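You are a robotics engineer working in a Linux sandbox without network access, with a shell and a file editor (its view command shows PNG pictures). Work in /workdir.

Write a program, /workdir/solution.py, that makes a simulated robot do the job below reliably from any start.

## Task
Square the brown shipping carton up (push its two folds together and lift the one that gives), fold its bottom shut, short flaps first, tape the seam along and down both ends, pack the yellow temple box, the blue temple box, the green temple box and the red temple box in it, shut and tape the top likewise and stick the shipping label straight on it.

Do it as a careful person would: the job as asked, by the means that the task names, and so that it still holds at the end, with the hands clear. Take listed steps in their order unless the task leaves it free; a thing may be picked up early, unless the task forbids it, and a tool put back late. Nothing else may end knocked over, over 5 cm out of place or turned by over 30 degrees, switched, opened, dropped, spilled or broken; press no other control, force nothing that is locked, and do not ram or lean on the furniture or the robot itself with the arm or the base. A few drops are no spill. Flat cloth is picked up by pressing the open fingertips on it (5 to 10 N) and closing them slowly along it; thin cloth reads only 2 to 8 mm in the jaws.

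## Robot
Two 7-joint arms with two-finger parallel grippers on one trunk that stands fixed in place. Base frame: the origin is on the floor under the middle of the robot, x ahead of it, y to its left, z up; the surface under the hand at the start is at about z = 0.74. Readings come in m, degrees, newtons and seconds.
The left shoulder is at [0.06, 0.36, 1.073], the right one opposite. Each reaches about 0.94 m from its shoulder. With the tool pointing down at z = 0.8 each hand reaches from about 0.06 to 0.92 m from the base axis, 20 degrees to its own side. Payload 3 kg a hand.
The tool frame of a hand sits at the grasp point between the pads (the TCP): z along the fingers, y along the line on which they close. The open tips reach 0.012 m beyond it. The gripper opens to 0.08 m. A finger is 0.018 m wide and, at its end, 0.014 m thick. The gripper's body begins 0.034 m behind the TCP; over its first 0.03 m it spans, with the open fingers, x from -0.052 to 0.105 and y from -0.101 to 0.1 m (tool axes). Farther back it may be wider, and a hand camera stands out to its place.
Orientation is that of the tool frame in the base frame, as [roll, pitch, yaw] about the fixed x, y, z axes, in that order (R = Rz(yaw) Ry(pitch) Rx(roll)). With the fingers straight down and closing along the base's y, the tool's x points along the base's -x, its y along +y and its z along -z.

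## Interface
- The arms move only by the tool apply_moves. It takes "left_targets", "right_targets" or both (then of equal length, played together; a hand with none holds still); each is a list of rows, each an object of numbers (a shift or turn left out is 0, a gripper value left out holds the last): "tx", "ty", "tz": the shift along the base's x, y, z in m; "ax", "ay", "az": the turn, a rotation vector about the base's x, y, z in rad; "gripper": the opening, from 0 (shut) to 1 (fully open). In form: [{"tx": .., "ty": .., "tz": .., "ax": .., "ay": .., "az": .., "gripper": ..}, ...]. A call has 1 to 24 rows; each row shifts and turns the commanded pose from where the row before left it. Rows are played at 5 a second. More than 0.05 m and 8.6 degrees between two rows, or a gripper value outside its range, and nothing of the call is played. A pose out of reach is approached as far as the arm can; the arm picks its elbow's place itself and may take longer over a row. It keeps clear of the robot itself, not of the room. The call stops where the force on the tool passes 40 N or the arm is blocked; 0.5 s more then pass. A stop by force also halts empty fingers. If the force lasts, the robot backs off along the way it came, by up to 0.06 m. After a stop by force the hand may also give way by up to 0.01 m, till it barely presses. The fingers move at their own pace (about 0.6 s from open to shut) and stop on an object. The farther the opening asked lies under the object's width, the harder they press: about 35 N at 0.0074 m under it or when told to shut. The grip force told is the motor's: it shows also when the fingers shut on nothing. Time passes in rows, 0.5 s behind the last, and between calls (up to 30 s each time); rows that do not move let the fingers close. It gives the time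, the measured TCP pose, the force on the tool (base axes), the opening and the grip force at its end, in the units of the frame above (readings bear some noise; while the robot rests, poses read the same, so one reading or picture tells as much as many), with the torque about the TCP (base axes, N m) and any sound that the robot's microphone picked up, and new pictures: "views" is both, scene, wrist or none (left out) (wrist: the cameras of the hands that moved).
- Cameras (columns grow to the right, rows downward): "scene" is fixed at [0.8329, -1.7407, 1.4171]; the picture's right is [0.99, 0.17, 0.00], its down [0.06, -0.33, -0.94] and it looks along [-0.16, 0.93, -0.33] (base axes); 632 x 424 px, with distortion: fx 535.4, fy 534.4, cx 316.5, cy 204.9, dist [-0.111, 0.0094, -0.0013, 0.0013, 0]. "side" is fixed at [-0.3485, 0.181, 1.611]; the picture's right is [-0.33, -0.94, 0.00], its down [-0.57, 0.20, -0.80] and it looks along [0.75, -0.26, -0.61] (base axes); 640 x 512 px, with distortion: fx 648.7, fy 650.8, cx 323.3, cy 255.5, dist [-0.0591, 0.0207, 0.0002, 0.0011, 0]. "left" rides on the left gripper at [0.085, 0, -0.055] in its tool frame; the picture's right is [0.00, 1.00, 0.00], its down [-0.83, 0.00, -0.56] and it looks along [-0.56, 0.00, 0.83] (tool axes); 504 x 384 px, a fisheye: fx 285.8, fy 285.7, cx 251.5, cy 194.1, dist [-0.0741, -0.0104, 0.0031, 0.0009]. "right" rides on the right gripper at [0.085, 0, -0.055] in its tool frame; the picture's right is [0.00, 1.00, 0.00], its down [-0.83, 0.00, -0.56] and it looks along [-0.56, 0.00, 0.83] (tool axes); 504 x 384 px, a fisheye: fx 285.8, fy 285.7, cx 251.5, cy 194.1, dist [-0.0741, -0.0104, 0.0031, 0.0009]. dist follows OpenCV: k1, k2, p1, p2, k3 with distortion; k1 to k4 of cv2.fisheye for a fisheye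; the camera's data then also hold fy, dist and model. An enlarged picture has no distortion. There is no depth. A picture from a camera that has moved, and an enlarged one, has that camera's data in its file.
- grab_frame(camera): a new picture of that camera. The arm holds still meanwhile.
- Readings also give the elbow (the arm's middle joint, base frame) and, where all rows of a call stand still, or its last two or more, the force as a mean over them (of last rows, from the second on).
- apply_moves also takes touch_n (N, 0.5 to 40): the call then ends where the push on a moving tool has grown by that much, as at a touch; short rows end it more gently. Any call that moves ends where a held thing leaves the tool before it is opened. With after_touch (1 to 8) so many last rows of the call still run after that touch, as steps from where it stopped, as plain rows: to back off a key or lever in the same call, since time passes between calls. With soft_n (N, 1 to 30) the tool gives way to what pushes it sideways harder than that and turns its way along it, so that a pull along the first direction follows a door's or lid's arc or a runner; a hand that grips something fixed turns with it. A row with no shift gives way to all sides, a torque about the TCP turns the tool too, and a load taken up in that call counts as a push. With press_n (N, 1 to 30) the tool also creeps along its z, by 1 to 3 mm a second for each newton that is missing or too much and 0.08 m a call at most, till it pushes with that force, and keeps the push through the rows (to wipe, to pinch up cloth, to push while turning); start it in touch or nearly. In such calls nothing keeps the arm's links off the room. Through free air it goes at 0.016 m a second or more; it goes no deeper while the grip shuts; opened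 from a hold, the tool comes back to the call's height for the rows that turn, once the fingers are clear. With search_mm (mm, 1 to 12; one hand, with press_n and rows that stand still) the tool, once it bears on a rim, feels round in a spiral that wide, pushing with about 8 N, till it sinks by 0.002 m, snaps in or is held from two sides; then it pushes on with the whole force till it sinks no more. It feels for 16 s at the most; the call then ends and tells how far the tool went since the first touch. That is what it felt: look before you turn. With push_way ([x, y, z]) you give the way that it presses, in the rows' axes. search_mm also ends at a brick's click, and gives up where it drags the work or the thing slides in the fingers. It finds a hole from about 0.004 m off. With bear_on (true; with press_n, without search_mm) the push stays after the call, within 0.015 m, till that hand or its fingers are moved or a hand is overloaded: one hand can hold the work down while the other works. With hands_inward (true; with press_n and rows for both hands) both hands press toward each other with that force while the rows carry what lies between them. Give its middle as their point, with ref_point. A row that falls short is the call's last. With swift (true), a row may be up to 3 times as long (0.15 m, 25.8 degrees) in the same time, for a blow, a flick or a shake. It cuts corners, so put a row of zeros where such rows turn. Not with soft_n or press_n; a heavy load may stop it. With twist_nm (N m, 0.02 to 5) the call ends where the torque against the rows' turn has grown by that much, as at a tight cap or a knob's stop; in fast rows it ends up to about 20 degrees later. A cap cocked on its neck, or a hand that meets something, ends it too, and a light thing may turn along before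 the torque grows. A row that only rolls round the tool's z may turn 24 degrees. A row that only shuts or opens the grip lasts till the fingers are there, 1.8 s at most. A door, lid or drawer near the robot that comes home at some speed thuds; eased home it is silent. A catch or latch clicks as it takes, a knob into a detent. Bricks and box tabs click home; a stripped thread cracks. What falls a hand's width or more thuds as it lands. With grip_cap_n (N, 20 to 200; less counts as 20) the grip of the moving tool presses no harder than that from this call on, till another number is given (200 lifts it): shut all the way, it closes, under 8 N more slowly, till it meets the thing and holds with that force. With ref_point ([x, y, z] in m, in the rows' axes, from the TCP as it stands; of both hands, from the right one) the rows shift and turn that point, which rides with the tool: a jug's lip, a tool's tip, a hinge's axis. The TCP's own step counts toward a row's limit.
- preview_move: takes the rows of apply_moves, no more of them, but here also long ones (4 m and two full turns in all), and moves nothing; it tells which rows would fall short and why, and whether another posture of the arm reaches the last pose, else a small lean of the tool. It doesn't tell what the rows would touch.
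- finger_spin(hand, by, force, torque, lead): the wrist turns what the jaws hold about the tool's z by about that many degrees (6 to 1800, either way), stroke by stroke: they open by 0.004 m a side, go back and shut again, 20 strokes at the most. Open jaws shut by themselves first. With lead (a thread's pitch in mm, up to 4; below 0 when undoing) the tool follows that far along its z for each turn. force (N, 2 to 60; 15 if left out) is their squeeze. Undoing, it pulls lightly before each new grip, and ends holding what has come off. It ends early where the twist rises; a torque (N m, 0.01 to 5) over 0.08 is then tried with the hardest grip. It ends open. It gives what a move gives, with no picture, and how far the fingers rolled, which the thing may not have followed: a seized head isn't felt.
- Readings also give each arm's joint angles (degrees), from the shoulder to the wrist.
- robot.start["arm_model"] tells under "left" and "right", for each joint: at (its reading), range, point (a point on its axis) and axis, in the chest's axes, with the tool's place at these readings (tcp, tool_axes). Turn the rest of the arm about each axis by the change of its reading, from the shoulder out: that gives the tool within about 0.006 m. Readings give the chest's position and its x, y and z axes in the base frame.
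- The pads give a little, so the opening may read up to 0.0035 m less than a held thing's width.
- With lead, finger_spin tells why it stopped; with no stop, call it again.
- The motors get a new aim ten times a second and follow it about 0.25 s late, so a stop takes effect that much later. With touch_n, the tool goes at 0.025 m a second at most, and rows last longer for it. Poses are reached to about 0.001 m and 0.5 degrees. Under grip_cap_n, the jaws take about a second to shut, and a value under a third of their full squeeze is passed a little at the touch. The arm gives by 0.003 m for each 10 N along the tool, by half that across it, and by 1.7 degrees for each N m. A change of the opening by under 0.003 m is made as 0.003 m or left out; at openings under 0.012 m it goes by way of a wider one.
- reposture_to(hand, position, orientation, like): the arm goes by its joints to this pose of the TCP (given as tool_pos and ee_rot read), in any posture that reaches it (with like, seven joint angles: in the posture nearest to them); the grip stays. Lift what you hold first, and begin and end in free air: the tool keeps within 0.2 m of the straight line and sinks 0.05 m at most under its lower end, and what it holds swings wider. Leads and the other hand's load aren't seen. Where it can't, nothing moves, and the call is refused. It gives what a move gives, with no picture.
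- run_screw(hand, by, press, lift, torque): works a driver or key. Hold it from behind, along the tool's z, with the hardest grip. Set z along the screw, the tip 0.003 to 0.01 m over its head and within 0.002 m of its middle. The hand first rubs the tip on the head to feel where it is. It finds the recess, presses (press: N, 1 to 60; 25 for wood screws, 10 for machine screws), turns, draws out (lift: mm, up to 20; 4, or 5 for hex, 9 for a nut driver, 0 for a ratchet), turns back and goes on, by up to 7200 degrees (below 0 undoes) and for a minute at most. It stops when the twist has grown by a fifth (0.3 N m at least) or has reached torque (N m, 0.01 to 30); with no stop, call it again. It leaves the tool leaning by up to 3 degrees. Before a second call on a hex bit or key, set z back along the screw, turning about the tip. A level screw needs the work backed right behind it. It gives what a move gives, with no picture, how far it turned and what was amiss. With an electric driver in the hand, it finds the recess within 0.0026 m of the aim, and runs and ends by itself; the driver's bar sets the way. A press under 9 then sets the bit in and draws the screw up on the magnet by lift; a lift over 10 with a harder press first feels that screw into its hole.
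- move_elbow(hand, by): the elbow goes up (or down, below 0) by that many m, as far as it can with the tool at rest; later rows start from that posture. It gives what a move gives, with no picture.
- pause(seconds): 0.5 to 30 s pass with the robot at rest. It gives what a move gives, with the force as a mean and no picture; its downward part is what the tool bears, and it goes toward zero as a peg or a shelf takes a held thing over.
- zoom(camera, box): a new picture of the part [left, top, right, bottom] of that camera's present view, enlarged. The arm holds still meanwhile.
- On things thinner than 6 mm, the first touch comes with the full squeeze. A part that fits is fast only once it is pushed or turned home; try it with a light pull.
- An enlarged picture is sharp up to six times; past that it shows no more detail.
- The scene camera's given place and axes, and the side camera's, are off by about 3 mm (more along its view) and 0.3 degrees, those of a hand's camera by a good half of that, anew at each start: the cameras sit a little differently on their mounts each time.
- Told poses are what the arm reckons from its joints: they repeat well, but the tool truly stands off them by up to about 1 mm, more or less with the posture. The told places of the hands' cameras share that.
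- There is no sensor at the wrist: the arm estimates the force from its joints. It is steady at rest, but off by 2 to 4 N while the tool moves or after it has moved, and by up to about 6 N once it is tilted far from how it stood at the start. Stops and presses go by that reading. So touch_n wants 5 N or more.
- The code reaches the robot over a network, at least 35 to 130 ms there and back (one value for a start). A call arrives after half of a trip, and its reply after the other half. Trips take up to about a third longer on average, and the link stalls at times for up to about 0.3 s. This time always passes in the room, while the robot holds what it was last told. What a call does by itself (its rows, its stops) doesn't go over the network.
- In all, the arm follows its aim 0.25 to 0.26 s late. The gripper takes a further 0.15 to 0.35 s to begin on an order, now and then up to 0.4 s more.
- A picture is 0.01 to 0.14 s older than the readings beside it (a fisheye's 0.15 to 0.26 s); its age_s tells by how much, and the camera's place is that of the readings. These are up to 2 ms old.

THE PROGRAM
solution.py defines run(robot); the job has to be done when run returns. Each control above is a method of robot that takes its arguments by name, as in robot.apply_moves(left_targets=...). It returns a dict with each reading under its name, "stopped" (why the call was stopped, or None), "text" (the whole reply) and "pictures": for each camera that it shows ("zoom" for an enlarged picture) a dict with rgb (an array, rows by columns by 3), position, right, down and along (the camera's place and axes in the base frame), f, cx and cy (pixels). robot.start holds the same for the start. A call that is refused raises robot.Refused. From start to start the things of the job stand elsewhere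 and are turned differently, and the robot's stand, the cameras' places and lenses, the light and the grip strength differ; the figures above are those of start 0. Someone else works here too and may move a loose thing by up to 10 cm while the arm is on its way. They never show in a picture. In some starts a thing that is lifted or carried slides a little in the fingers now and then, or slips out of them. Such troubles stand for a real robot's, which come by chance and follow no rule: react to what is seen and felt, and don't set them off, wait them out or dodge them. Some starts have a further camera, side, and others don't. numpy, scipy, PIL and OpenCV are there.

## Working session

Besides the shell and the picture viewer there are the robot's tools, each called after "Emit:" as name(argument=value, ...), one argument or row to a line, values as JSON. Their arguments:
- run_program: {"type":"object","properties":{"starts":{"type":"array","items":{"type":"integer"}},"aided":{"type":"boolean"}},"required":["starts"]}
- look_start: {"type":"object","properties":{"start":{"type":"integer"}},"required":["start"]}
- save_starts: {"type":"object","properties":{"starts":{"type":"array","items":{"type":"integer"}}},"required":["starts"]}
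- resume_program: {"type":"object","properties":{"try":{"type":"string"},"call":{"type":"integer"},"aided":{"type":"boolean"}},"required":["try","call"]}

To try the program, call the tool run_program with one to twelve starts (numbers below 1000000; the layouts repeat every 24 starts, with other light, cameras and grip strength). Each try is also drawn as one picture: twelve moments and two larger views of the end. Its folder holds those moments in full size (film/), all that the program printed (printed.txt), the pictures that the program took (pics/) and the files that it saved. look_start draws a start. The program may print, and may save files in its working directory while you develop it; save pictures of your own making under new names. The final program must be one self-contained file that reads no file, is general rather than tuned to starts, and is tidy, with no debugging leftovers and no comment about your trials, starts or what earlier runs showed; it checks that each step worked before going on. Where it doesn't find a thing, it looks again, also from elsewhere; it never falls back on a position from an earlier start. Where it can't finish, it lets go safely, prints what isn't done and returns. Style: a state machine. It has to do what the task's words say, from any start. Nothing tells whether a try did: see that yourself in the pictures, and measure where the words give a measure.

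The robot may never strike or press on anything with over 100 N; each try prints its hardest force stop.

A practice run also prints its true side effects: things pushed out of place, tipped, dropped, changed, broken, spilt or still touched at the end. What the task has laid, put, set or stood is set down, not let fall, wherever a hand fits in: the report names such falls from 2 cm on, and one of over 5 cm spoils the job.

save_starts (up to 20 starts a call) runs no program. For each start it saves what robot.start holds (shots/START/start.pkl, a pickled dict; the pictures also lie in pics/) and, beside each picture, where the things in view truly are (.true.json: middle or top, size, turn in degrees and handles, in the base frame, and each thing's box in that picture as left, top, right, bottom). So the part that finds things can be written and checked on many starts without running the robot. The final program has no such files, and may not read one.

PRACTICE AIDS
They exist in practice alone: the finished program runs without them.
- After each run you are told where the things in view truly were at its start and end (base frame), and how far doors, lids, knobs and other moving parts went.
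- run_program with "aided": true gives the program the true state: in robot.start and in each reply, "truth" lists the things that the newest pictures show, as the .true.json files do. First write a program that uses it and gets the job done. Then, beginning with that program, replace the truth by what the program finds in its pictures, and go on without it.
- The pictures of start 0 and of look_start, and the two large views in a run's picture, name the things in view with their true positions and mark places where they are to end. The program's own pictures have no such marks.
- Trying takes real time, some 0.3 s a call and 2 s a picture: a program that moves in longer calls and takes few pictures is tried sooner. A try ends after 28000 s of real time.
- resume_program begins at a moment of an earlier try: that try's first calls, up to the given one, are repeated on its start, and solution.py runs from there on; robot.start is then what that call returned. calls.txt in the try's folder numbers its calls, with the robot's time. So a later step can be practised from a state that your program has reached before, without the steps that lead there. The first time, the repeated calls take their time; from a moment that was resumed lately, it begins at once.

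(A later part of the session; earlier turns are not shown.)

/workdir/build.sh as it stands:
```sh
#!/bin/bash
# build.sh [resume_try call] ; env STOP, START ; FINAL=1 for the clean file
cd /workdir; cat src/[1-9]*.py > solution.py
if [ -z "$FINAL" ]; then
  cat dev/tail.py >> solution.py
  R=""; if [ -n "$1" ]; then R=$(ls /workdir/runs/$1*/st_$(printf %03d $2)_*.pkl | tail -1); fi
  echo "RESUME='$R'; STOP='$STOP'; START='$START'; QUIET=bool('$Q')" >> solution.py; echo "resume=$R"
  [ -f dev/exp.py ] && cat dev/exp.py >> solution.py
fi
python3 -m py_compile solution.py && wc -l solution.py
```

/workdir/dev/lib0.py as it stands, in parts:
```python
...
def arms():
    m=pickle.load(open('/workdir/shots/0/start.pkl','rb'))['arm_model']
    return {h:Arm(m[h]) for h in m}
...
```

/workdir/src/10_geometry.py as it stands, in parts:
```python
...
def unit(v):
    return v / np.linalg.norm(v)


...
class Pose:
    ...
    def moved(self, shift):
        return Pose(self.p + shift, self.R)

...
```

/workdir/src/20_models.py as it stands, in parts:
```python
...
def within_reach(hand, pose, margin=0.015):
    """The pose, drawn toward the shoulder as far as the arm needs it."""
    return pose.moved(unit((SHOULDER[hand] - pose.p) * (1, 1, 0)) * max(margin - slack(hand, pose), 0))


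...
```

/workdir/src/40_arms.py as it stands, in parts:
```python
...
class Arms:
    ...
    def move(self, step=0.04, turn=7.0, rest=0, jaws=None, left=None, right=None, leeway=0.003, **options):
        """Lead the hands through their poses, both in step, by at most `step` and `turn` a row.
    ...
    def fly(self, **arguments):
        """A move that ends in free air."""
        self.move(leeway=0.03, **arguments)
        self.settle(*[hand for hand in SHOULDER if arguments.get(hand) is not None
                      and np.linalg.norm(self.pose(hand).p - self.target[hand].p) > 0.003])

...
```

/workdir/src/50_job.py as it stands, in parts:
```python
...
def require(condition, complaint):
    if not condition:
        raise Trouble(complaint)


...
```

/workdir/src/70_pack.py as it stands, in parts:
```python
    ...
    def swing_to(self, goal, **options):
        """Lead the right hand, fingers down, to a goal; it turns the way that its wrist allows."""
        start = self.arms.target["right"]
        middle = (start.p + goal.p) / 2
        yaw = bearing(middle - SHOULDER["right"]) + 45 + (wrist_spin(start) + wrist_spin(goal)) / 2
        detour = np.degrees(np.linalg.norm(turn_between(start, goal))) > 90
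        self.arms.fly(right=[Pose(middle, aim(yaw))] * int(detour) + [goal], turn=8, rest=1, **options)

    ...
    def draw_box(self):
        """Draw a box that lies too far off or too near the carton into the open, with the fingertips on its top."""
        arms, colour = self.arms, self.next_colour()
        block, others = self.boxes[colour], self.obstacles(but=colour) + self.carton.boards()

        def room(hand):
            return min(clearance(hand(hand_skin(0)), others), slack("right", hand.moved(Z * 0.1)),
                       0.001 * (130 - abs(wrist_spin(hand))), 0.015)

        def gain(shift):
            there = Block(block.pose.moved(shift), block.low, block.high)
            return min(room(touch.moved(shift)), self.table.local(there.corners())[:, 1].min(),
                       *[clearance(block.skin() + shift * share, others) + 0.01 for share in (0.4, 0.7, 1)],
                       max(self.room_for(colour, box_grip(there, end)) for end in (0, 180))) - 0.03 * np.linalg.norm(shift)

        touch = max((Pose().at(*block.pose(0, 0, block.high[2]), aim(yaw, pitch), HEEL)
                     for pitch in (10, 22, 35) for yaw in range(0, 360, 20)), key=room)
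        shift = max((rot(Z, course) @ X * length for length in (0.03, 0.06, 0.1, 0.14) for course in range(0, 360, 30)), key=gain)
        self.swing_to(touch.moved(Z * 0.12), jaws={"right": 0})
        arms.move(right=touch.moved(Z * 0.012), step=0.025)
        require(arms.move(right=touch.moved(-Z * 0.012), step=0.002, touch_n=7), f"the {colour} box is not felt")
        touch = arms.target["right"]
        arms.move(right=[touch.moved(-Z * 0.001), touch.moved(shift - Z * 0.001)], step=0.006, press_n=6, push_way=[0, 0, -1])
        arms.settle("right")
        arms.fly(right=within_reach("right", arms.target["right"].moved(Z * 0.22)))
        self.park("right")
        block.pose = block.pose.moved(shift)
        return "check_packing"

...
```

Emit:
resume_program(
  try="101_start175",
  call=215,
)

```text
start 175: the program ran to its end; ended at 500 s after 32 calls; force stops 1, the hardest at 40 N; side effects: ship yellow is still touched; picture: runs/103_start175/film.png
truly, at the start (base frame, m): brown shipping carton middle [0.645, -0.168, 0.742], turned -45.0 degrees; yellow temple box middle [0.457, -0.094, 0.757], turned 47.0 degrees; brown shipping carton inside top [0.613, -0.2, 0.828], turned -45.0 degrees; blue temple box middle [0.4, -0.018, 0.757], turned -88.0 degrees; green temple box middle [0.564, 0.012, 0.757], turned 46.0 degrees; red temple box middle [0.507, 0.068, 0.757], turned 43.0 degrees; shipping label middle [0.634, 0.139, 0.815], turned -45.0 degrees; brown shipping carton left bottom flap middle [0.556, -0.207, 0.749], turned to 0.0 degrees (shut 90.0, open 0.0); brown shipping carton front bottom flap middle [0.578, -0.235, 0.742], turned to 0.0 degrees (shut 90.0, open 0.0); label feeder middle [0.653, 0.158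, 0.777], turned -45.0 degrees; brown shipping carton left wall middle [0.62, -0.144, 0.749], turned to 2.0 degrees (shut 90.0, open 0.0); brown shipping carton left top flap middle [0.684, -0.08, 0.749], turned to 0.0 degrees (shut 90.0, open 0.0); brown shipping carton back bottom flap middle [0.699, -0.355, 0.752], turned to 0.0 degrees (shut 90.0, open 0.0); brown shipping carton front top flap middle [0.711, -0.102, 0.742], turned to 0.0 degrees (shut 90.0, open 0.0); brown shipping carton back wall middle [0.765, -0.289, 0.752], turned to 178.0 degrees (shut 90.0, open 0.0); brown shipping carton right bottom flap middle [0.726, -0.377, 0.745], turned to -0.0 degrees (shut 90.0, open 0.0)
truly, at the end (base frame, m): brown shipping carton middle [0.757, -0.25, 0.792], turned -80.0 degrees; yellow temple box middle [0.471, -0.088, 0.808], turned 45.0 degrees; brown shipping carton inside top [0.672, -0.264, 0.748], turned -80.0 degrees; blue temple box middle [0.4, -0.018, 0.757], turned -88.0 degrees; green temple box middle [0.564, 0.012, 0.757], turned 46.0 degrees; red temple box middle [0.507, 0.068, 0.757], turned 43.0 degrees; shipping label middle [0.634, 0.139, 0.815], turned -45.0 degrees; brown shipping carton left wall middle [0.651, -0.147, 0.792], turned to 87.7 degrees (shut 90.0, open 0.0); brown shipping carton left top flap middle [0.651, -0.147, 0.882], turned to -0.4 degrees (shut 90.0, open 0.0); brown shipping carton left bottom flap middle [0.66, -0.19, 0.746], turned to 89.8 degrees (shut 90.0, open 0.0); brown shipping carton back wall middle [0.587, -0.285, 0.792], turned to 92.3 degrees (shut 90.0, open 0.0); brown shipping carton back top flap middle [0.588, -0.285, 0.886], turned to 1.2 degrees (shut 90.0, open 0.0); brown shipping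 carton back bottom flap middle [0.63, -0.278, 0.742], turned to 90.1 degrees (shut 90.0, open 0.0); brown shipping carton front bottom flap middle [0.715, -0.257, 0.742], turned to 90.1 degrees (shut 90.0, open 0.0); label feeder middle [0.653, 0.158, 0.777], turned -45.0 degrees; brown shipping carton front top flap middle [0.757, -0.25, 0.886], turned to 0.8 degrees (shut 90.0, open 0.0)
truly, parts that move: brown shipping carton left bottom flap turns from 90 (shut) to 0 (open) degrees: 0 at the start, 0 to 89.8 on the way, 89.8 at the end; brown shipping carton front bottom flap turns from 90 (shut) to 0 (open) degrees: 0 at the start, 0 to 90.1 on the way, 90.1 at the end; brown shipping carton left wall turns from 90 (shut) to 0 (open) degrees: 2 at the start, 2 to 87.7 on the way, 87.7 at the end; brown shipping carton left top flap turns from 90 (shut) to 0 (open) degrees: 0 at the start, -0.4 to 0 on the way, -0.4 at the end; brown shipping carton back bottom flap turns from 90 (shut) to 0 (open) degrees: 0 at the start, 0 to 90.1 on the way, 90.1 at the end; brown shipping carton front top flap turns from 90 (shut) to 0 (open) degrees: 0 at the start, 0 to 0.8 on the way, 0.8 at the end; brown shipping carton back wall turns from 90 (shut) to 0 (open) degrees: 178 at the start, 92.3 to 178 on the way, 92.3 at the end; brown shipping carton right bottom flap turns from 90 (shut) to 0 (open) degrees: -0 at the start, -0 to 89.8 on the way, 89.8 at the end
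215 draw_box t=436 real=0
219 TROUBLE draw_box stopped in row 6 (right hand): the force on the tool passed its limit at 40 N (the readings are from after the stop); the commande ['draw_box:1709', 'move:710']
  219   l[-585 -279 400] F[-0 1 -2] w80 e0 r[-44 -148 49] F[-0 -1 0] w0 e0
219 recover_packing t=445 real=6
221 check_packing t=450 real=10
  223 see d[0 0] y-80.4 sh92 fl[2 1 2 1] s0.78
  223 inside  | true 
223 pick_box t=452 real=13
  225 boxes y b g r
  227 boxes y b g
231 shift_box t=470 real=30
237 check_packing t=480 real=39
  239 see d[-0 0] y-80.6 sh92 fl[1 1 2 1] s0.79
  239 inside  | true 
239 pick_box t=483 real=44
  241 boxes MOVED yellow[-46 163 0] y b g r
  243 boxes y b g r
247 end place_box real=64 ['pack the boxes', 'fold its top', 'tape its top', 'put the tape gun back', 'stick the label on straight'] {'pick_box': 2, 'shift_box': 1}
```

```bash
cd /workdir && python3 - <<'E'
p='src/70_pack.py'; s=open(p).read()
old=s[s.index('        self.swing_to(touch.moved(Z * 0.12), jaws={"right": 0})'):s.index('        arms.fly(right=within_reach("right", arms.target["right"].moved(Z * 0.22)))')]
new='''        touch = touch.moved(-0.011 * unit(shift))      # drawn by its rear, the box does not tip
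        self.swing_to(touch.moved(Z * 0.12), jaws={"right": 0})
        arms.move(right=touch.moved(Z * 0.012), step=0.025)
        require(arms.move(right=touch.moved(-Z * 0.012), step=0.002, touch_n=7), f"the {colour} box is not felt")
        arms.move(right=[arms.target["right"].moved(shift * share - Z * 0.0015) for share in (0, 1)], step=0.005, touch_n=20)
'''
s=s.replace(old,new)
open(p,'w').write(s)
E
STOP=place_box ./build.sh 101_start175 215
```

```text
resume=/workdir/runs/101_start175/st_215_draw_box.pkl
2256 solution.py
```

Emit:
resume_program(
  try="101_start175",
  call=215,
)

```text
start 175: the program ran to its end; ended at 505 s after 33 calls; force stops 0; side effects: ship yellow is still touched; picture: runs/104_start175/film.png
truly, at the start (base frame, m): brown shipping carton middle [0.645, -0.168, 0.742], turned -45.0 degrees; yellow temple box middle [0.457, -0.094, 0.757], turned 47.0 degrees; brown shipping carton inside top [0.613, -0.2, 0.828], turned -45.0 degrees; blue temple box middle [0.4, -0.018, 0.757], turned -88.0 degrees; green temple box middle [0.564, 0.012, 0.757], turned 46.0 degrees; red temple box middle [0.507, 0.068, 0.757], turned 43.0 degrees; shipping label middle [0.634, 0.139, 0.815], turned -45.0 degrees; brown shipping carton left bottom flap middle [0.556, -0.207, 0.749], turned to 0.0 degrees (shut 90.0, open 0.0); brown shipping carton front bottom flap middle [0.578, -0.235, 0.742], turned to 0.0 degrees (shut 90.0, open 0.0); label feeder middle [0.653, 0.158, 0.777], turned -45.0 degrees; brown shipping carton left wall middle [0.62, -0.144, 0.749], turned to 2.0 degrees (shut 90.0, open 0.0); brown shipping carton left top flap middle [0.684, -0.08, 0.749], turned to 0.0 degrees (shut 90.0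, open 0.0); brown shipping carton back bottom flap middle [0.699, -0.355, 0.752], turned to 0.0 degrees (shut 90.0, open 0.0); brown shipping carton front top flap middle [0.711, -0.102, 0.742], turned to 0.0 degrees (shut 90.0, open 0.0); brown shipping carton back wall middle [0.765, -0.289, 0.752], turned to 178.0 degrees (shut 90.0, open 0.0); brown shipping carton right bottom flap middle [0.726, -0.377, 0.745], turned to -0.0 degrees (shut 90.0, open 0.0)
truly, at the end (base frame, m): brown shipping carton middle [0.757, -0.25, 0.792], turned -80.0 degrees; yellow temple box middle [0.473, -0.088, 0.807], turned 45.0 degrees; brown shipping carton inside top [0.672, -0.264, 0.748], turned -80.0 degrees; blue temple box middle [0.4, -0.018, 0.757], turned -88.0 degrees; green temple box middle [0.564, 0.012, 0.757], turned 46.0 degrees; red temple box middle [0.507, 0.068, 0.757], turned 43.0 degrees; shipping label middle [0.634, 0.139, 0.815], turned -45.0 degrees; brown shipping carton left wall middle [0.651, -0.147, 0.792], turned to 87.7 degrees (shut 90.0, open 0.0); brown shipping carton left top flap middle [0.651, -0.147, 0.882], turned to -0.4 degrees (shut 90.0, open 0.0); brown shipping carton left bottom flap middle [0.66, -0.19, 0.746], turned to 89.8 degrees (shut 90.0, open 0.0); brown shipping carton back wall middle [0.587, -0.285, 0.792], turned to 92.3 degrees (shut 90.0, open 0.0); brown shipping carton back top flap middle [0.588, -0.285, 0.886], turned to 1.2 degrees (shut 90.0, open 0.0); brown shipping carton back bottom flap middle [0.63, -0.278, 0.742], turned to 90.1 degrees (shut 90.0, open 0.0); label feeder middle [0.653, 0.158, 0.777], turned -45.0 degrees; brown shipping carton front bottom flap middle [0.715, -0.257, 0.742],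 turned to 90.1 degrees (shut 90.0, open 0.0); brown shipping carton front top flap middle [0.756, -0.25, 0.886], turned to 0.8 degrees (shut 90.0, open 0.0)
truly, parts that move: brown shipping carton left bottom flap turns from 90 (shut) to 0 (open) degrees: 0 at the start, 0 to 89.8 on the way, 89.8 at the end; brown shipping carton front bottom flap turns from 90 (shut) to 0 (open) degrees: 0 at the start, 0 to 90.1 on the way, 90.1 at the end; brown shipping carton left wall turns from 90 (shut) to 0 (open) degrees: 2 at the start, 2 to 87.7 on the way, 87.7 at the end; brown shipping carton left top flap turns from 90 (shut) to 0 (open) degrees: 0 at the start, -0.4 to 0 on the way, -0.4 at the end; brown shipping carton back bottom flap turns from 90 (shut) to 0 (open) degrees: 0 at the start, 0 to 90.1 on the way, 90.1 at the end; brown shipping carton front top flap turns from 90 (shut) to 0 (open) degrees: 0 at the start, 0 to 0.8 on the way, 0.8 at the end; brown shipping carton back wall turns from 90 (shut) to 0 (open) degrees: 178 at the start, 92.3 to 178 on the way, 92.3 at the end; brown shipping carton right bottom flap turns from 90 (shut) to 0 (open) degrees: -0 at the start, -0 to 89.8 on the way, 89.8 at the end
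215 draw_box t=436 real=0
222 check_packing t=455 real=15
  224 see d[0 -0] y-80.4 sh93 fl[2 1 2 1] s0.76
  224 inside  | true 
224 pick_box t=458 real=20
  226 boxes y b g r
  228 boxes y b g
232 shift_box t=476 real=38
238 check_packing t=484 real=49
  240 see d[0 -0] y-80.4 sh92 fl[2 1 2 1] s0.75
  240 inside  | true 
240 pick_box t=487 real=54
  242 boxes MOVED yellow[-6 90 0] y b g r
  244 boxes y b g r
248 end place_box real=74 ['pack the boxes', 'fold its top', 'tape its top', 'put the tape gun back', 'stick the label on straight'] {'pick_box': 2, 'shift_box': 1}
```

```bash
cd /workdir && cp -r src hist/src_105 && Q=1 ./build.sh
```

```text
resume=
2256 solution.py
```

Emit:
run_program(
  starts=[181,182,183,184,185,186,187,188,189,190,191,198],
)

```text
start 181: the program ran to its end; ended at 1112 s after 521 calls; force stops 0; side effects: none; picture: runs/105_start181/film.png
truly, at the start (base frame, m): brown shipping carton middle [0.574, -0.239, 0.742], turned -45.0 degrees; yellow temple box middle [0.404, -0.193, 0.757], turned 51.0 degrees; brown shipping carton inside top [0.543, -0.271, 0.828], turned -45.0 degrees; blue temple box middle [0.284, -0.128, 0.757], turned 143.0 degrees; green temple box middle [0.493, -0.059, 0.757], turned 46.0 degrees; red temple box middle [0.436, -0.002, 0.757], turned 43.0 degrees; shipping label middle [0.564, 0.069, 0.815], turned -45.0 degrees; label feeder middle [0.582, 0.087, 0.777], turned -45.0 degrees; brown shipping carton front bottom flap middle [0.508, -0.305, 0.742], turned to 0.0 degrees (shut 90.0, open 0.0); brown shipping carton left bottom flap middle [0.486, -0.278, 0.749], turned to 0.0 degrees (shut 90.0, open 0.0); brown shipping carton back bottom flap middle [0.628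, -0.425, 0.752], turned to 0.0 degrees (shut 90.0, open 0.0); brown shipping carton left wall middle [0.549, -0.214, 0.749], turned to 2.0 degrees (shut 90.0, open 0.0); brown shipping carton right bottom flap middle [0.656, -0.448, 0.745], turned to -0.0 degrees (shut 90.0, open 0.0); brown shipping carton back wall middle [0.694, -0.359, 0.752], turned to 178.0 degrees (shut 90.0, open 0.0); brown shipping carton right wall middle [0.719, -0.384, 0.745], turned to 2.0 degrees (shut 90.0, open 0.0); brown shipping carton left top flap middle [0.613, -0.151, 0.749], turned to 0.0 degrees (shut 90.0, open 0.0)
truly, at the end (base frame, m): brown shipping carton middle [0.629, -0.25, 0.792], turned -60.0 degrees; yellow temple box middle [0.519, -0.207, 0.764], turned 34.0 degrees; brown shipping carton inside top [0.554, -0.294, 0.748], turned -60.0 degrees; blue temple box middle [0.616, -0.371, 0.764], turned 29.0 degrees; green temple box middle [0.596, -0.334, 0.764], turned -151.0 degrees; red temple box middle [0.563, -0.277, 0.762], turned 30.0 degrees; shipping label middle [0.601, -0.29, 0.846], turned 30.0 degrees; brown shipping carton right top flap middle [0.593, -0.365, 0.839], turned to 89.9 degrees (shut 90.0, open 0.0); brown shipping carton back top flap middle [0.519, -0.321, 0.843], turned to 90.0 degrees (shut 90.0, open 0.0); brown shipping carton right wall middle [0.616, -0.402, 0.792], turned to 88.0 degrees (shut 90.0, open 0.0); brown shipping carton back wall middle [0.482, -0.342, 0.792], turned to 92.0 degrees (shut 90.0, open 0.0); brown shipping carton front top flap middle [0.592, -0.272, 0.843], turned to 90.2 degrees (shut 90.0, open 0.0); brown shipping carton left top flap middle [0.517, -0.228, 0.839], turned to 89.9 degrees (shut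 90.0, open 0.0); brown shipping carton back bottom flap middle [0.519, -0.321, 0.742], turned to 90.0 degrees (shut 90.0, open 0.0)
truly, parts that move: brown shipping carton front bottom flap turns from 90 (shut) to 0 (open) degrees: 0 at the start, -1.5 to 90.3 on the way, 90 at the end; brown shipping carton left bottom flap turns from 90 (shut) to 0 (open) degrees: 0 at the start, 0 to 130.9 on the way, 89.7 at the end; brown shipping carton back bottom flap turns from 90 (shut) to 0 (open) degrees: 0 at the start, -5.4 to 90.3 on the way, 90 at the end; brown shipping carton left wall turns from 90 (shut) to 0 (open) degrees: 2 at the start, 2 to 131.5 on the way, 88 at the end; brown shipping carton right bottom flap turns from 90 (shut) to 0 (open) degrees: -0 at the start, -0.1 to 131.9 on the way, 89.7 at the end; brown shipping carton back wall turns from 90 (shut) to 0 (open) degrees: 178 at the start, 48.5 to 178 on the way, 92 at the end; brown shipping carton right wall turns from 90 (shut) to 0 (open) degrees: 2 at the start, 2 to 131.5 on the way, 88 at the end; brown shipping carton left top flap turns from 90 (shut) to 0 (open) degrees: 0 at the start, -0.9 to 132.1 on the way, 89.9 at the end
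243 TROUBLE pick_box stopped in row 4 (right hand): the held thing left the tool; the commanded pose is now the measured one ['pick_box:1682', 'move:710']
521 end None real=1394 [] {'take_gun': 3, 'pick_box': 5}

start 182: the program ran to its end; ended at 1172 s after 557 calls; force stops 0; side effects: none; picture: runs/105_start182/film.png
truly, at the start (base frame, m): brown shipping carton middle [0.645, -0.168, 0.742], turned -45.0 degrees; yellow temple box middle [0.457, -0.094, 0.757], turned 47.0 degrees; brown shipping carton inside top [0.613, -0.2, 0.828], turned -45.0 degrees; blue temple box middle [0.401, -0.038, 0.757], turned 43.0 degrees; green temple box middle [0.564, 0.012, 0.757], turned 46.0 degrees; red temple box middle [0.496, 0.114, 0.757], turned -112.0 degrees; shipping label middle [0.634, 0.139, 0.815], turned -45.0 degrees; label feeder middle [0.653, 0.158, 0.777], turned -45.0 degrees; brown shipping carton left bottom flap middle [0.556, -0.207, 0.749], turned to 0.0 degrees (shut 90.0, open 0.0); brown shipping carton front bottom flap middle [0.578, -0.235, 0.742], turned to 0.0 degrees (shut 90.0, open 0.0); brown shipping carton left wall middle [0.62, -0.144, 0.749], turned to 2.0 degrees (shut 90.0, open 0.0); brown shipping carton back bottom flap middle [0.699, -0.355, 0.752], turned to 0.0 degrees (shut 90.0, open 0.0); brown shipping carton back wall middle [0.765, -0.289, 0.752], turned to 178.0 degrees (shut 90.0, open 0.0); brown shipping carton left top flap middle [0.684, -0.08, 0.749], turned to 0.0 degrees (shut 90.0, open 0.0); brown shipping carton right bottom flap middle [0.726, -0.377, 0.745], turned to -0.0 degrees (shut 90.0, open 0.0); brown shipping carton front top flap middle [0.711, -0.102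, 0.742], turned to 0.0 degrees (shut 90.0, open 0.0)
truly, at the end (base frame, m): brown shipping carton middle [0.697, -0.183, 0.792], turned -60.0 degrees; yellow temple box middle [0.586, -0.137, 0.764], turned 33.0 degrees; brown shipping carton inside top [0.622, -0.226, 0.748], turned -60.0 degrees; blue temple box middle [0.684, -0.305, 0.764], turned 30.0 degrees; green temple box middle [0.61, -0.172, 0.764], turned 33.0 degrees; red temple box middle [0.645, -0.237, 0.762], turned -148.0 degrees; shipping label middle [0.67, -0.224, 0.845], turned 30.0 degrees; brown shipping carton back top flap middle [0.586, -0.253, 0.843], turned to 90.0 degrees (shut 90.0, open 0.0); brown shipping carton right top flap middle [0.661, -0.297, 0.839], turned to 89.9 degrees (shut 90.0, open 0.0); brown shipping carton back wall middle [0.549, -0.274, 0.792], turned to 91.8 degrees (shut 90.0, open 0.0); brown shipping carton right wall middle [0.684, -0.334, 0.792], turned to 88.2 degrees (shut 90.0, open 0.0); brown shipping carton front top flap middle [0.659, -0.205, 0.843], turned to 90.2 degrees (shut 90.0, open 0.0); brown shipping carton left top flap middle [0.585, -0.16, 0.839], turned to 89.9 degrees (shut 90.0, open 0.0)
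truly, parts that move: brown shipping carton left bottom flap turns from 90 (shut) to 0 (open) degrees: 0 at the start, -0.2 to 128.7 on the way, 89.7 at the end; brown shipping carton front bottom flap turns from 90 (shut) to 0 (open) degrees: 0 at the start, -1.5 to 90.3 on the way, 90 at the end; brown shipping carton left wall turns from 90 (shut) to 0 (open) degrees: 2 at the start, 2 to 130.8 on the way, 88.2 at the end; brown shipping carton back bottom flap turns from 90 (shut) to 0 (open) degrees: 0 at the start, -5.2 to 90.3 on the way, 90 at the end; brown shipping carton back wall turns from 90 (shut) to 0 (open) degrees: 178 at the start, 49.2 to 178 on the way, 91.8 at the end; brown shipping carton left top flap turns from 90 (shut) to 0 (open) degrees: 0 at the start, -0.4 to 131.4 on the way, 89.9 at the end; brown shipping carton right bottom flap turns from 90 (shut) to 0 (open) degrees: -0 at the start, -0.3 to 132.7 on the way, 89.7 at the end; brown shipping carton front top flap turns from 90 (shut) to 0 (open) degrees: 0 at the start, -1.5 to 90.3 on the way, 90.2 at the end
99 TROUBLE bring_gun stopped (right hand): the held thing left the tool; the commanded pose is now the measured one ['bring_gun:1294', 'carry_gun:1289']
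332 TROUBLE place_box stopped in row 8 (right hand): the held thing left the tool; the commanded pose is now the measured one ['place_box:1785', 'move:710']
557 end None real=1448 [] {'take_gun': 5, 'pick_box': 6, 'shift_box': 1}

start 183: the program ran to its end; ended at 1113 s after 517 calls; force stops 0; side effects: none; picture: runs/105_start183/film.png
truly, at the start (base frame, m): brown shipping carton middle [0.645, -0.168, 0.742], turned -45.0 degrees; yellow temple box middle [0.457, -0.094, 0.757], turned 47.0 degrees; brown shipping carton inside top [0.613, -0.2, 0.828], turned -45.0 degrees; blue temple box middle [0.368, -0.05, 0.757], turned 135.0 degrees; green temple box middle [0.554, 0.098, 0.757], turned 149.0 degrees; red temple box middle [0.46, 0.03, 0.757], turned -136.0 degrees; shipping label middle [0.634, 0.139, 0.815], turned -45.0 degrees; brown shipping carton left bottom flap middle [0.556, -0.207, 0.749], turned to 0.0 degrees (shut 90.0, open 0.0); brown shipping carton front bottom flap middle [0.578, -0.235, 0.742], turned to 0.0 degrees (shut 90.0, open 0.0); label feeder middle [0.653, 0.158, 0.777], turned -45.0 degrees; brown shipping carton back bottom flap middle [0.699, -0.355, 0.752], turned to 0.0 degrees (shut 90.0, open 0.0); brown shipping carton left wall middle [0.62, -0.144, 0.749], turned to 2.0 degrees (shut 90.0, open 0.0); brown shipping carton right bottom flap middle [0.726, -0.377, 0.745], turned to -0.0 degrees (shut 90.0, open 0.0); brown shipping carton back wall middle [0.765, -0.289, 0.752], turned to 178.0 degrees (shut 90.0, open 0.0); brown shipping carton left top flap middle [0.684, -0.08, 0.749], turned to 0.0 degrees (shut 90.0, open 0.0); brown shipping carton right wall middle [0.79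, -0.314, 0.745], turned to 2.0 degrees (shut 90.0, open 0.0)
truly, at the end (base frame, m): brown shipping carton middle [0.697, -0.179, 0.792], turned -59.0 degrees; yellow temple box middle [0.582, -0.139, 0.764], turned 36.0 degrees; brown shipping carton inside top [0.622, -0.224, 0.748], turned -59.0 degrees; blue temple box middle [0.683, -0.3, 0.764], turned 28.0 degrees; green temple box middle [0.61, -0.171, 0.764], turned -144.0 degrees; red temple box middle [0.645, -0.229, 0.762], turned -149.0 degrees; shipping label middle [0.668, -0.215, 0.845], turned 30.0 degrees; brown shipping carton back top flap middle [0.588, -0.251, 0.843], turned to 90.0 degrees (shut 90.0, open 0.0); brown shipping carton right top flap middle [0.663, -0.295, 0.839], turned to 89.9 degrees (shut 90.0, open 0.0); brown shipping carton back wall middle [0.551, -0.273, 0.792], turned to 92.1 degrees (shut 90.0, open 0.0); brown shipping carton right wall middle [0.686, -0.331, 0.792], turned to 87.9 degrees (shut 90.0, open 0.0); brown shipping carton front top flap middle [0.66, -0.201, 0.843], turned to 90.2 degrees (shut 90.0, open 0.0)
truly, parts that move: brown shipping carton left bottom flap turns from 90 (shut) to 0 (open) degrees: 0 at the start, -0.7 to 130.8 on the way, 89.7 at the end; brown shipping carton front bottom flap turns from 90 (shut) to 0 (open) degrees: 0 at the start, -1.5 to 90.3 on the way, 90 at the end; brown shipping carton back bottom flap turns from 90 (shut) to 0 (open) degrees: 0 at the start, -12.1 to 90.3 on the way, 90 at the end; brown shipping carton left wall turns from 90 (shut) to 0 (open) degrees: 2 at the start, 2 to 131.7 on the way, 87.9 at the end; brown shipping carton right bottom flap turns from 90 (shut) to 0 (open) degrees: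 -0 at the start, -0.4 to 129.1 on the way, 89.7 at the end; brown shipping carton back wall turns from 90 (shut) to 0 (open) degrees: 178 at the start, 48.3 to 178 on the way, 92.1 at the end; brown shipping carton left top flap turns from 90 (shut) to 0 (open) degrees: 0 at the start, -1.1 to 131.5 on the way, 89.9 at the end; brown shipping carton right wall turns from 90 (shut) to 0 (open) degrees: 2 at the start, 2 to 131.7 on the way, 87.9 at the end
517 end None real=1353 [] {'take_gun': 3, 'pick_box': 5, 'shift_box': 1}

start 184: the program ran to its end; ended at 1132 s after 539 calls; force stops 0; side effects: none; picture: runs/105_start184/film.png
truly, at the start (base frame, m): brown shipping carton middle [0.645, -0.168, 0.742], turned -45.0 degrees; yellow temple box middle [0.457, -0.094, 0.757], turned 47.0 degrees; brown shipping carton inside top [0.613, -0.2, 0.828], turned -45.0 degrees; blue temple box middle [0.4, -0.014, 0.757], turned 126.0 degrees; green temple box middle [0.564, 0.012, 0.757], turned 46.0 degrees; red temple box middle [0.507, 0.068, 0.757], turned 43.0 degrees; shipping label middle [0.634, 0.139, 0.815], turned -45.0 degrees; label feeder middle [0.653, 0.158, 0.777], turned -45.0 degrees; brown shipping carton left bottom flap middle [0.556, -0.207, 0.749], turned to 0.0 degrees (shut 90.0, open 0.0); brown shipping carton front bottom flap middle [0.578, -0.235, 0.742], turned to 0.0 degrees (shut 90.0, open 0.0); brown shipping carton left wall middle [0.62, -0.144, 0.749], turned to 2.0 degrees (shut 90.0, open 0.0); brown shipping carton back bottom flap middle [0.699, -0.355, 0.752], turned to 0.0 degrees (shut 90.0, open 0.0); brown shipping carton right bottom flap middle [0.726, -0.377, 0.745], turned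 to -0.0 degrees (shut 90.0, open 0.0); brown shipping carton back wall middle [0.765, -0.289, 0.752], turned to 178.0 degrees (shut 90.0, open 0.0); brown shipping carton left top flap middle [0.684, -0.08, 0.749], turned to 0.0 degrees (shut 90.0, open 0.0); brown shipping carton front top flap middle [0.711, -0.102, 0.742], turned to 0.0 degrees (shut 90.0, open 0.0)
truly, at the end (base frame, m): brown shipping carton middle [0.695, -0.181, 0.792], turned -60.0 degrees; yellow temple box middle [0.577, -0.144, 0.764], turned -143.0 degrees; brown shipping carton inside top [0.62, -0.225, 0.748], turned -60.0 degrees; blue temple box middle [0.677, -0.299, 0.764], turned 27.0 degrees; green temple box middle [0.605, -0.176, 0.764], turned 37.0 degrees; red temple box middle [0.644, -0.237, 0.762], turned 32.0 degrees; shipping label middle [0.669, -0.221, 0.845], turned 30.0 degrees; brown shipping carton back top flap middle [0.586, -0.253, 0.843], turned to 90.0 degrees (shut 90.0, open 0.0); brown shipping carton right top flap middle [0.66, -0.296, 0.839], turned to 89.9 degrees (shut 90.0, open 0.0); brown shipping carton back wall middle [0.548, -0.275, 0.792], turned to 92.3 degrees (shut 90.0, open 0.0); brown shipping carton right wall middle [0.683, -0.333, 0.792], turned to 87.7 degrees (shut 90.0, open 0.0); brown shipping carton front top flap middle [0.658, -0.203, 0.843], turned to 90.1 degrees (shut 90.0, open 0.0); brown shipping carton left top flap middle [0.583, -0.159, 0.839], turned to 89.9 degrees (shut 90.0, open 0.0)
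truly, parts that move: brown shipping carton left bottom flap turns from 90 (shut) to 0 (open) degrees: 0 at the start, -0.2 to 128.7 on the way, 89.7 at the end; brown shipping carton front bottom flap turns from 90 (shut) to 0 (open) degrees: 0 at the start, -1.5 to 90.3 on the way, 90 at the end; brown shipping carton left wall turns from 90 (shut) to 0 (open) degrees: 2 at the start, 2 to 131.8 on the way, 87.7 at the end; brown shipping carton back bottom flap turns from 90 (shut) to 0 (open) degrees: 0 at the start, -5.2 to 90.3 on the way, 90 at the end; brown shipping carton right bottom flap turns from 90 (shut) to 0 (open) degrees: -0 at the start, -0 to 130.3 on the way, 89.7 at the end; brown shipping carton back wall turns from 90 (shut) to 0 (open) degrees: 178 at the start, 48.2 to 178 on the way, 92.3 at the end; brown shipping carton left top flap turns from 90 (shut) to 0 (open) degrees: 0 at the start, -0.7 to 131.5 on the way, 89.9 at the end; brown shipping carton front top flap turns from 90 (shut) to 0 (open) degrees: 0 at the start, -5.4 to 90.3 on the way, 90.1 at the end
209 TROUBLE pick_box the yellow box is not in the jaws ['pick_box:1683', 'require:777']
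539 end None real=1392 [] {'take_gun': 3, 'pick_box': 6, 'shift_box': 1}

start 185: the program ran to its end; ended at 1127 s after 531 calls; force stops 0; side effects: none; picture: runs/105_start185/film.png
truly, at the start (base frame, m): brown shipping carton middle [0.645, -0.168, 0.742], turned -45.0 degrees; yellow temple box middle [0.457, -0.094, 0.757], turned 47.0 degrees; brown shipping carton inside top [0.613, -0.2, 0.828], turned -45.0 degrees; blue temple box middle [0.401, -0.038, 0.757], turned 43.0 degrees; green temple box middle [0.564, 0.012, 0.757], turned 46.0 degrees; red temple box middle [0.468, 0.083, 0.757], turned -145.0 degrees; shipping label middle [0.634, 0.139, 0.815], turned -45.0 degrees; brown shipping carton left bottom flap middle [0.556, -0.207, 0.749], turned to 0.0 degrees (shut 90.0, open 0.0); brown shipping carton front bottom flap middle [0.578, -0.235, 0.742], turned to 0.0 degrees (shut 90.0, open 0.0); label feeder middle [0.653, 0.158, 0.777], turned -45.0 degrees; brown shipping carton left wall middle [0.62, -0.144, 0.749], turned to 2.0 degrees (shut 90.0, open 0.0); brown shipping carton back bottom flap middle [0.699, -0.355, 0.752], turned to 0.0 degrees (shut 90.0, open 0.0); brown shipping carton right bottom flap middle [0.726, -0.377, 0.745], turned to -0.0 degrees (shut 90.0, open 0.0); brown shipping carton back wall middle [0.765, -0.289, 0.752], turned to 178.0 degrees (shut 90.0, open 0.0); brown shipping carton left top flap middle [0.684, -0.08, 0.749], turned to 0.0 degrees (shut 90.0, open 0.0); brown shipping carton front top flap middle [0.711, -0.102, 0.742], turned to 0.0 degrees (shut 90.0, open 0.0)
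truly, at the end (base frame, m): brown shipping carton middle [0.699, -0.179, 0.792], turned -60.0 degrees; yellow temple box middle [0.589, -0.133, 0.764], turned 34.0 degrees; brown shipping carton inside top [0.624, -0.222, 0.748], turned -60.0 degrees; blue temple box middle [0.687, -0.298, 0.764], turned 29.0 degrees; green temple box middle [0.61, -0.17, 0.764], turned 34.0 degrees; red temple box middle [0.646, -0.227, 0.762], turned -150.0 degrees; shipping label middle [0.668, -0.213, 0.845], turned 30.0 degrees; brown shipping carton back top flap middle [0.589, -0.249, 0.843], turned to 90.0 degrees (shut 90.0, open 0.0); brown shipping carton right top flap middle [0.663, -0.294, 0.839], turned to 89.9 degrees (shut 90.0, open 0.0); brown shipping carton back wall middle [0.552, -0.271, 0.792], turned to 92.3 degrees (shut 90.0, open 0.0); brown shipping carton right wall middle [0.686, -0.331, 0.792], turned to 87.7 degrees (shut 90.0, open 0.0); brown shipping carton front top flap middle [0.662, -0.2, 0.843], turned to 90.1 degrees (shut 90.0, open 0.0)
truly, parts that move: brown shipping carton left bottom flap turns from 90 (shut) to 0 (open) degrees: 0 at the start, 0 to 133.3 on the way, 89.7 at the end; brown shipping carton front bottom flap turns from 90 (shut) to 0 (open) degrees: 0 at the start, -1.3 to 90.3 on the way, 90 at the end; brown shipping carton left wall turns from 90 (shut) to 0 (open) degrees: 2 at the start, 2 to 131.4 on the way, 87.7 at the end; brown shipping carton back bottom flap turns from 90 (shut) to 0 (open) degrees: 0 at the start, -5.1 to 90.3 on the way, 90 at the end; brown shipping carton right bottom flap turns from 90 (shut) to 0 (open) degrees: -0 at the start, -0 to 129 on the way, 89.7 at the end; brown shipping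 carton back wall turns from 90 (shut) to 0 (open) degrees: 178 at the start, 48.6 to 178 on the way, 92.3 at the end; brown shipping carton left top flap turns from 90 (shut) to 0 (open) degrees: 0 at the start, -0.6 to 131.4 on the way, 89.9 at the end; brown shipping carton front top flap turns from 90 (shut) to 0 (open) degrees: 0 at the start, -5.3 to 90.3 on the way, 90.1 at the end
250 TROUBLE pick_box a finger meets something at the blue box ['pick_box:1679', 'require:777']
531 end None real=1370 [] {'take_gun': 3, 'pick_box': 5}

start 186: the program ran to its end; ended at 1136 s after 537 calls; force stops 0; side effects: none; picture: runs/105_start186/film.png
truly, at the start (base frame, m): brown shipping carton middle [0.645, -0.168, 0.742], turned -45.0 degrees; yellow temple box middle [0.449, -0.107, 0.757], turned 76.0 degrees; brown shipping carton inside top [0.613, -0.2, 0.828], turned -45.0 degrees; blue temple box middle [0.401, -0.038, 0.757], turned 43.0 degrees; green temple box middle [0.583, 0.025, 0.757], turned 37.0 degrees; red temple box middle [0.465, 0.081, 0.757], turned 47.0 degrees; shipping label middle [0.634, 0.139, 0.815], turned -45.0 degrees; brown shipping carton back bottom flap middle [0.699, -0.355, 0.752], turned to 0.0 degrees (shut 90.0, open 0.0); brown shipping carton front bottom flap middle [0.578, -0.235, 0.742], turned to 0.0 degrees (shut 90.0, open 0.0); brown shipping carton left bottom flap middle [0.556, -0.207, 0.749], turned to 0.0 degrees (shut 90.0, open 0.0); brown shipping carton right bottom flap middle [0.726, -0.377, 0.745], turned to -0.0 degrees (shut 90.0, open 0.0); brown shipping carton back wall middle [0.765, -0.289, 0.752], turned to 178.0 degrees (shut 90.0, open 0.0); brown shipping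 carton left wall middle [0.62, -0.144, 0.749], turned to 2.0 degrees (shut 90.0, open 0.0); label feeder middle [0.653, 0.158, 0.777], turned -45.0 degrees; brown shipping carton right wall middle [0.79, -0.314, 0.745], turned to 2.0 degrees (shut 90.0, open 0.0); brown shipping carton back top flap middle [0.831, -0.222, 0.752], turned to 0.0 degrees (shut 90.0, open 0.0)
truly, at the end (base frame, m): brown shipping carton middle [0.695, -0.182, 0.792], turned -59.0 degrees; yellow temple box middle [0.585, -0.141, 0.764], turned 38.0 degrees; brown shipping carton inside top [0.62, -0.226, 0.748], turned -59.0 degrees; blue temple box middle [0.681, -0.305, 0.764], turned 31.0 degrees; green temple box middle [0.662, -0.267, 0.764], turned -150.0 degrees; red temple box middle [0.63, -0.21, 0.76], turned 30.0 degrees; shipping label middle [0.669, -0.225, 0.845], turned 31.0 degrees; brown shipping carton back top flap middle [0.586, -0.253, 0.843], turned to 90.0 degrees (shut 90.0, open 0.0); brown shipping carton right top flap middle [0.661, -0.297, 0.839], turned to 89.9 degrees (shut 90.0, open 0.0); brown shipping carton back wall middle [0.549, -0.275, 0.792], turned to 92.0 degrees (shut 90.0, open 0.0); brown shipping carton right wall middle [0.684, -0.334, 0.792], turned to 88.0 degrees (shut 90.0, open 0.0); brown shipping carton front top flap middle [0.658, -0.204, 0.843], turned to 90.1 degrees (shut 90.0, open 0.0); brown shipping carton left top flap middle [0.583, -0.16, 0.839], turned to 89.9 degrees (shut 90.0, open 0.0)
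truly, parts that move: brown shipping carton back bottom flap turns from 90 (shut) to 0 (open) degrees: 0 at the start, -5.2 to 90.3 on the way, 90 at the end; brown shipping carton front bottom flap turns from 90 (shut) to 0 (open) degrees: 0 at the start, -1.5 to 90.3 on the way, 90 at the end; brown shipping carton left bottom flap turns from 90 (shut) to 0 (open) degrees: 0 at the start, -0.6 to 129.6 on the way, 89.7 at the end; brown shipping carton right bottom flap turns from 90 (shut) to 0 (open) degrees: -0 at the start, -0.1 to 132.3 on the way, 89.7 at the end; brown shipping carton back wall turns from 90 (shut) to 0 (open) degrees: 178 at the start, 48.2 to 178 on the way, 92 at the end; brown shipping carton left wall turns from 90 (shut) to 0 (open) degrees: 2 at the start, 2 to 131.8 on the way, 88 at the end; brown shipping carton right wall turns from 90 (shut) to 0 (open) degrees: 2 at the start, 2 to 131.8 on the way, 88 at the end; brown shipping carton back top flap turns from 90 (shut) to 0 (open) degrees: 0 at the start, -0.3 to 90.3 on the way, 90 at the end
211 TROUBLE place_box stopped in row 8 (right hand): the held thing left the tool; the commanded pose is now the measured one ['place_box:1785', 'move:710']
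250 TROUBLE place_box stopped in row 6 (right hand): the held thing left the tool; the commanded pose is now the measured one ['place_box:1785', 'move:710']
394 TROUBLE take_gun stopped in row 6 (right hand): the held thing left the tool; the commanded pose is now the measured one ['take_gun:1249', 'move:710']
537 end None real=1441 [] {'take_gun': 4, 'pick_box': 6}

start 187: the program ran to its end; ended at 1053 s after 503 calls; force stops 0; side effects: none; picture: runs/105_start187/film.png
truly, at the start (base frame, m): brown shipping carton middle [0.645, -0.168, 0.742], turned -45.0 degrees; yellow temple box middle [0.457, -0.094, 0.757], turned 47.0 degrees; brown shipping carton inside top [0.613, -0.2, 0.828], turned -45.0 degrees; blue temple box middle [0.366, -0.04, 0.757], turned -133.0 degrees; green temple box middle [0.564, 0.012, 0.757], turned 46.0 degrees; red temple box middle [0.477, 0.099, 0.757], turned -122.0 degrees; shipping label middle [0.634, 0.139, 0.815], turned -45.0 degrees; label feeder middle [0.653, 0.158, 0.777], turned -45.0 degrees; brown shipping carton back bottom flap middle [0.699, -0.355, 0.752], turned to 0.0 degrees (shut 90.0, open 0.0); brown shipping carton front bottom flap middle [0.578, -0.235, 0.742], turned to 0.0 degrees (shut 90.0, open 0.0); brown shipping carton left bottom flap middle [0.556, -0.207, 0.749], turned to 0.0 degrees (shut 90.0, open 0.0); brown shipping carton right bottom flap middle [0.726, -0.377, 0.745], turned to -0.0 degrees (shut 90.0, open 0.0); brown shipping carton back wall middle [0.765, -0.289, 0.752], turned to 178.0 degrees (shut 90.0, open 0.0); brown shipping carton left wall middle [0.62, -0.144, 0.749], turned to 2.0 degrees (shut 90.0, open 0.0); brown shipping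 carton right wall middle [0.79, -0.314, 0.745], turned to 2.0 degrees (shut 90.0, open 0.0); carton leaflet middle [0.902, -0.046, 0.888], turned -45.0 degrees
truly, at the end (base frame, m): brown shipping carton middle [0.697, -0.179, 0.792], turned -60.0 degrees; yellow temple box middle [0.586, -0.134, 0.764], turned 34.0 degrees; brown shipping carton inside top [0.621, -0.222, 0.748], turned -60.0 degrees; blue temple box middle [0.682, -0.3, 0.764], turned -152.0 degrees; green temple box middle [0.609, -0.17, 0.764], turned 34.0 degrees; red temple box middle [0.641, -0.228, 0.762], turned -150.0 degrees; shipping label middle [0.667, -0.217, 0.845], turned 29.0 degrees; brown shipping carton back top flap middle [0.587, -0.25, 0.843], turned to 90.0 degrees (shut 90.0, open 0.0); brown shipping carton right top flap middle [0.661, -0.294, 0.839], turned to 89.9 degrees (shut 90.0, open 0.0); brown shipping carton back wall middle [0.549, -0.271, 0.792], turned to 92.3 degrees (shut 90.0, open 0.0); brown shipping carton right wall middle [0.683, -0.331, 0.792], turned to 87.7 degrees (shut 90.0, open 0.0); brown shipping carton front top flap middle [0.659, -0.201, 0.843], turned to 90.2 degrees (shut 90.0, open 0.0)
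truly, parts that move: brown shipping carton back bottom flap turns from 90 (shut) to 0 (open) degrees: 0 at the start, -5.1 to 90.3 on the way, 90 at the end; brown shipping carton front bottom flap turns from 90 (shut) to 0 (open) degrees: 0 at the start, -1.5 to 90.3 on the way, 90 at the end; brown shipping carton left bottom flap turns from 90 (shut) to 0 (open) degrees: 0 at the start, -0.2 to 129 on the way, 89.7 at the end; brown shipping carton right bottom flap turns from 90 (shut) to 0 (open) degrees: -0 at the start, -1.3 to 129.6 on the way, 89.7 at the end; brown shipping carton back wall turns from 90 (shut) to 0 (open) degrees: 178 at the start, 48.7 to 178 on the way, 92.3 at the end; brown shipping carton left wall turns from 90 (shut) to 0 (open) degrees: 2 at the start, 2 to 131.3 on the way, 87.7 at the end; brown shipping carton right wall turns from 90 (shut) to 0 (open) degrees: 2 at the start, 2 to 131.3 on the way, 87.7 at the end; brown shipping carton left top flap turns from 90 (shut) to 0 (open) degrees: 0 at the start, -1 to 131.3 on the way, 89.9 at the end
503 end None real=1280 [] {'take_gun': 3, 'pick_box': 4}

start 188: the program ran to its end; ended at 1130 s after 538 calls; force stops 0; side effects: none; picture: runs/105_start188/film.png
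truly, at the start (base frame, m): brown shipping carton middle [0.624, -0.3, 0.742], turned -30.0 degrees; yellow temple box middle [0.453, -0.145, 0.757], turned -146.0 degrees; brown shipping carton inside top [0.602, -0.339, 0.828], turned -30.0 degrees; blue temple box middle [0.495, 0.017, 0.757], turned 143.0 degrees; green temple box middle [0.58, -0.048, 0.757], turned 44.0 degrees; red temple box middle [0.378, -0.081, 0.757], turned -138.0 degrees; shipping label middle [0.618, 0.087, 0.815], turned -30.0 degrees; label feeder middle [0.63, 0.11, 0.777], turned -30.0 degrees; brown shipping carton left bottom flap middle [0.549, -0.361, 0.749], turned to 0.0 degrees (shut 90.0, open 0.0); brown shipping carton front bottom flap middle [0.578, -0.382, 0.742], turned to 0.0 degrees (shut 90.0, open 0.0); brown shipping carton left wall middle [0.594, -0.283, 0.749], turned to 2.0 degrees (shut 90.0, open 0.0); brown shipping carton back bottom flap middle [0.725, -0.466, 0.752], turned to 0.0 degrees (shut 90.0, open 0.0); brown shipping carton left top flap middle [0.639, -0.205, 0.749], turned to 0.0 degrees (shut 90.0, open 0.0); brown shipping carton right bottom flap middle [0.758, -0.48, 0.745], turned to -0.0 degrees (shut 90.0, open 0.0); brown shipping carton back wall middle [0.772, -0.385, 0.752], turned to 178.0 degrees (shut 90.0, open 0.0); brown shipping carton front top flap middle [0.671, -0.219, 0.742], turned to 0.0 degrees (shut 90.0, open 0.0)
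truly, at the end (base frame, m): brown shipping carton middle [0.663, -0.214, 0.792], turned -60.0 degrees; yellow temple box middle [0.549, -0.169, 0.764], turned -147.0 degrees; brown shipping carton inside top [0.588, -0.257, 0.748], turned -60.0 degrees; blue temple box middle [0.641, -0.333, 0.764], turned -157.0 degrees; green temple box middle [0.575, -0.203, 0.764], turned 33.0 degrees; red temple box middle [0.609, -0.262, 0.76], turned -150.0 degrees; shipping label middle [0.633, -0.252, 0.845], turned 30.0 degrees; brown shipping carton right top flap middle [0.627, -0.328, 0.839], turned to 89.9 degrees (shut 90.0, open 0.0); brown shipping carton back top flap middle [0.553, -0.284, 0.843], turned to 90.0 degrees (shut 90.0, open 0.0); brown shipping carton back wall middle [0.515, -0.306, 0.792], turned to 92.0 degrees (shut 90.0, open 0.0); brown shipping carton right wall middle [0.65, -0.365, 0.792], turned to 88.0 degrees (shut 90.0, open 0.0); brown shipping carton front top flap middle [0.625, -0.235, 0.843], turned to 90.2 degrees (shut 90.0, open 0.0); brown shipping carton left top flap middle [0.551, -0.191, 0.839], turned to 89.9 degrees (shut 90.0, open 0.0); brown shipping carton right bottom flap middle [0.627, -0.328, 0.745], turned to 89.7 degrees (shut 90.0, open 0.0); brown shipping carton back bottom flap middle [0.553, -0.284, 0.742], turned to 90.0 degrees (shut 90.0, open 0.0)
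truly, parts that move: brown shipping carton left bottom flap turns from 90 (shut) to 0 (open) degrees: 0 at the start, -0.5 to 130.8 on the way, 89.7 at the end; brown shipping carton front bottom flap turns from 90 (shut) to 0 (open) degrees: 0 at the start, -1.4 to 90.3 on the way, 90 at the end; brown shipping carton left wall turns from 90 (shut) to 0 (open) degrees: 2 at the start, 2 to 132.3 on the way, 88 at the end; brown shipping carton back bottom flap turns from 90 (shut) to 0 (open) degrees: 0 at the start, -5 to 90.3 on the way, 90 at the end; brown shipping carton left top flap turns from 90 (shut) to 0 (open) degrees: 0 at the start, -0.3 to 131.5 on the way, 89.9 at the end; brown shipping carton right bottom flap turns from 90 (shut) to 0 (open) degrees: -0 at the start, -0.4 to 131 on the way, 89.7 at the end; brown shipping carton back wall turns from 90 (shut) to 0 (open) degrees: 178 at the start, 47.7 to 178 on the way, 92 at the end; brown shipping carton front top flap turns from 90 (shut) to 0 (open) degrees: 0 at the start, -3.4 to 90.4 on the way, 90.2 at the end
243 TROUBLE pick_box a finger meets something at the blue box ['pick_box:1679', 'require:777']
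538 end None real=1404 [] {'take_gun': 3, 'pick_box': 6, 'shift_box': 1}

start 189: the program ran to its end; ended at 1133 s after 543 calls; force stops 0; side effects: none; picture: runs/105_start189/film.png
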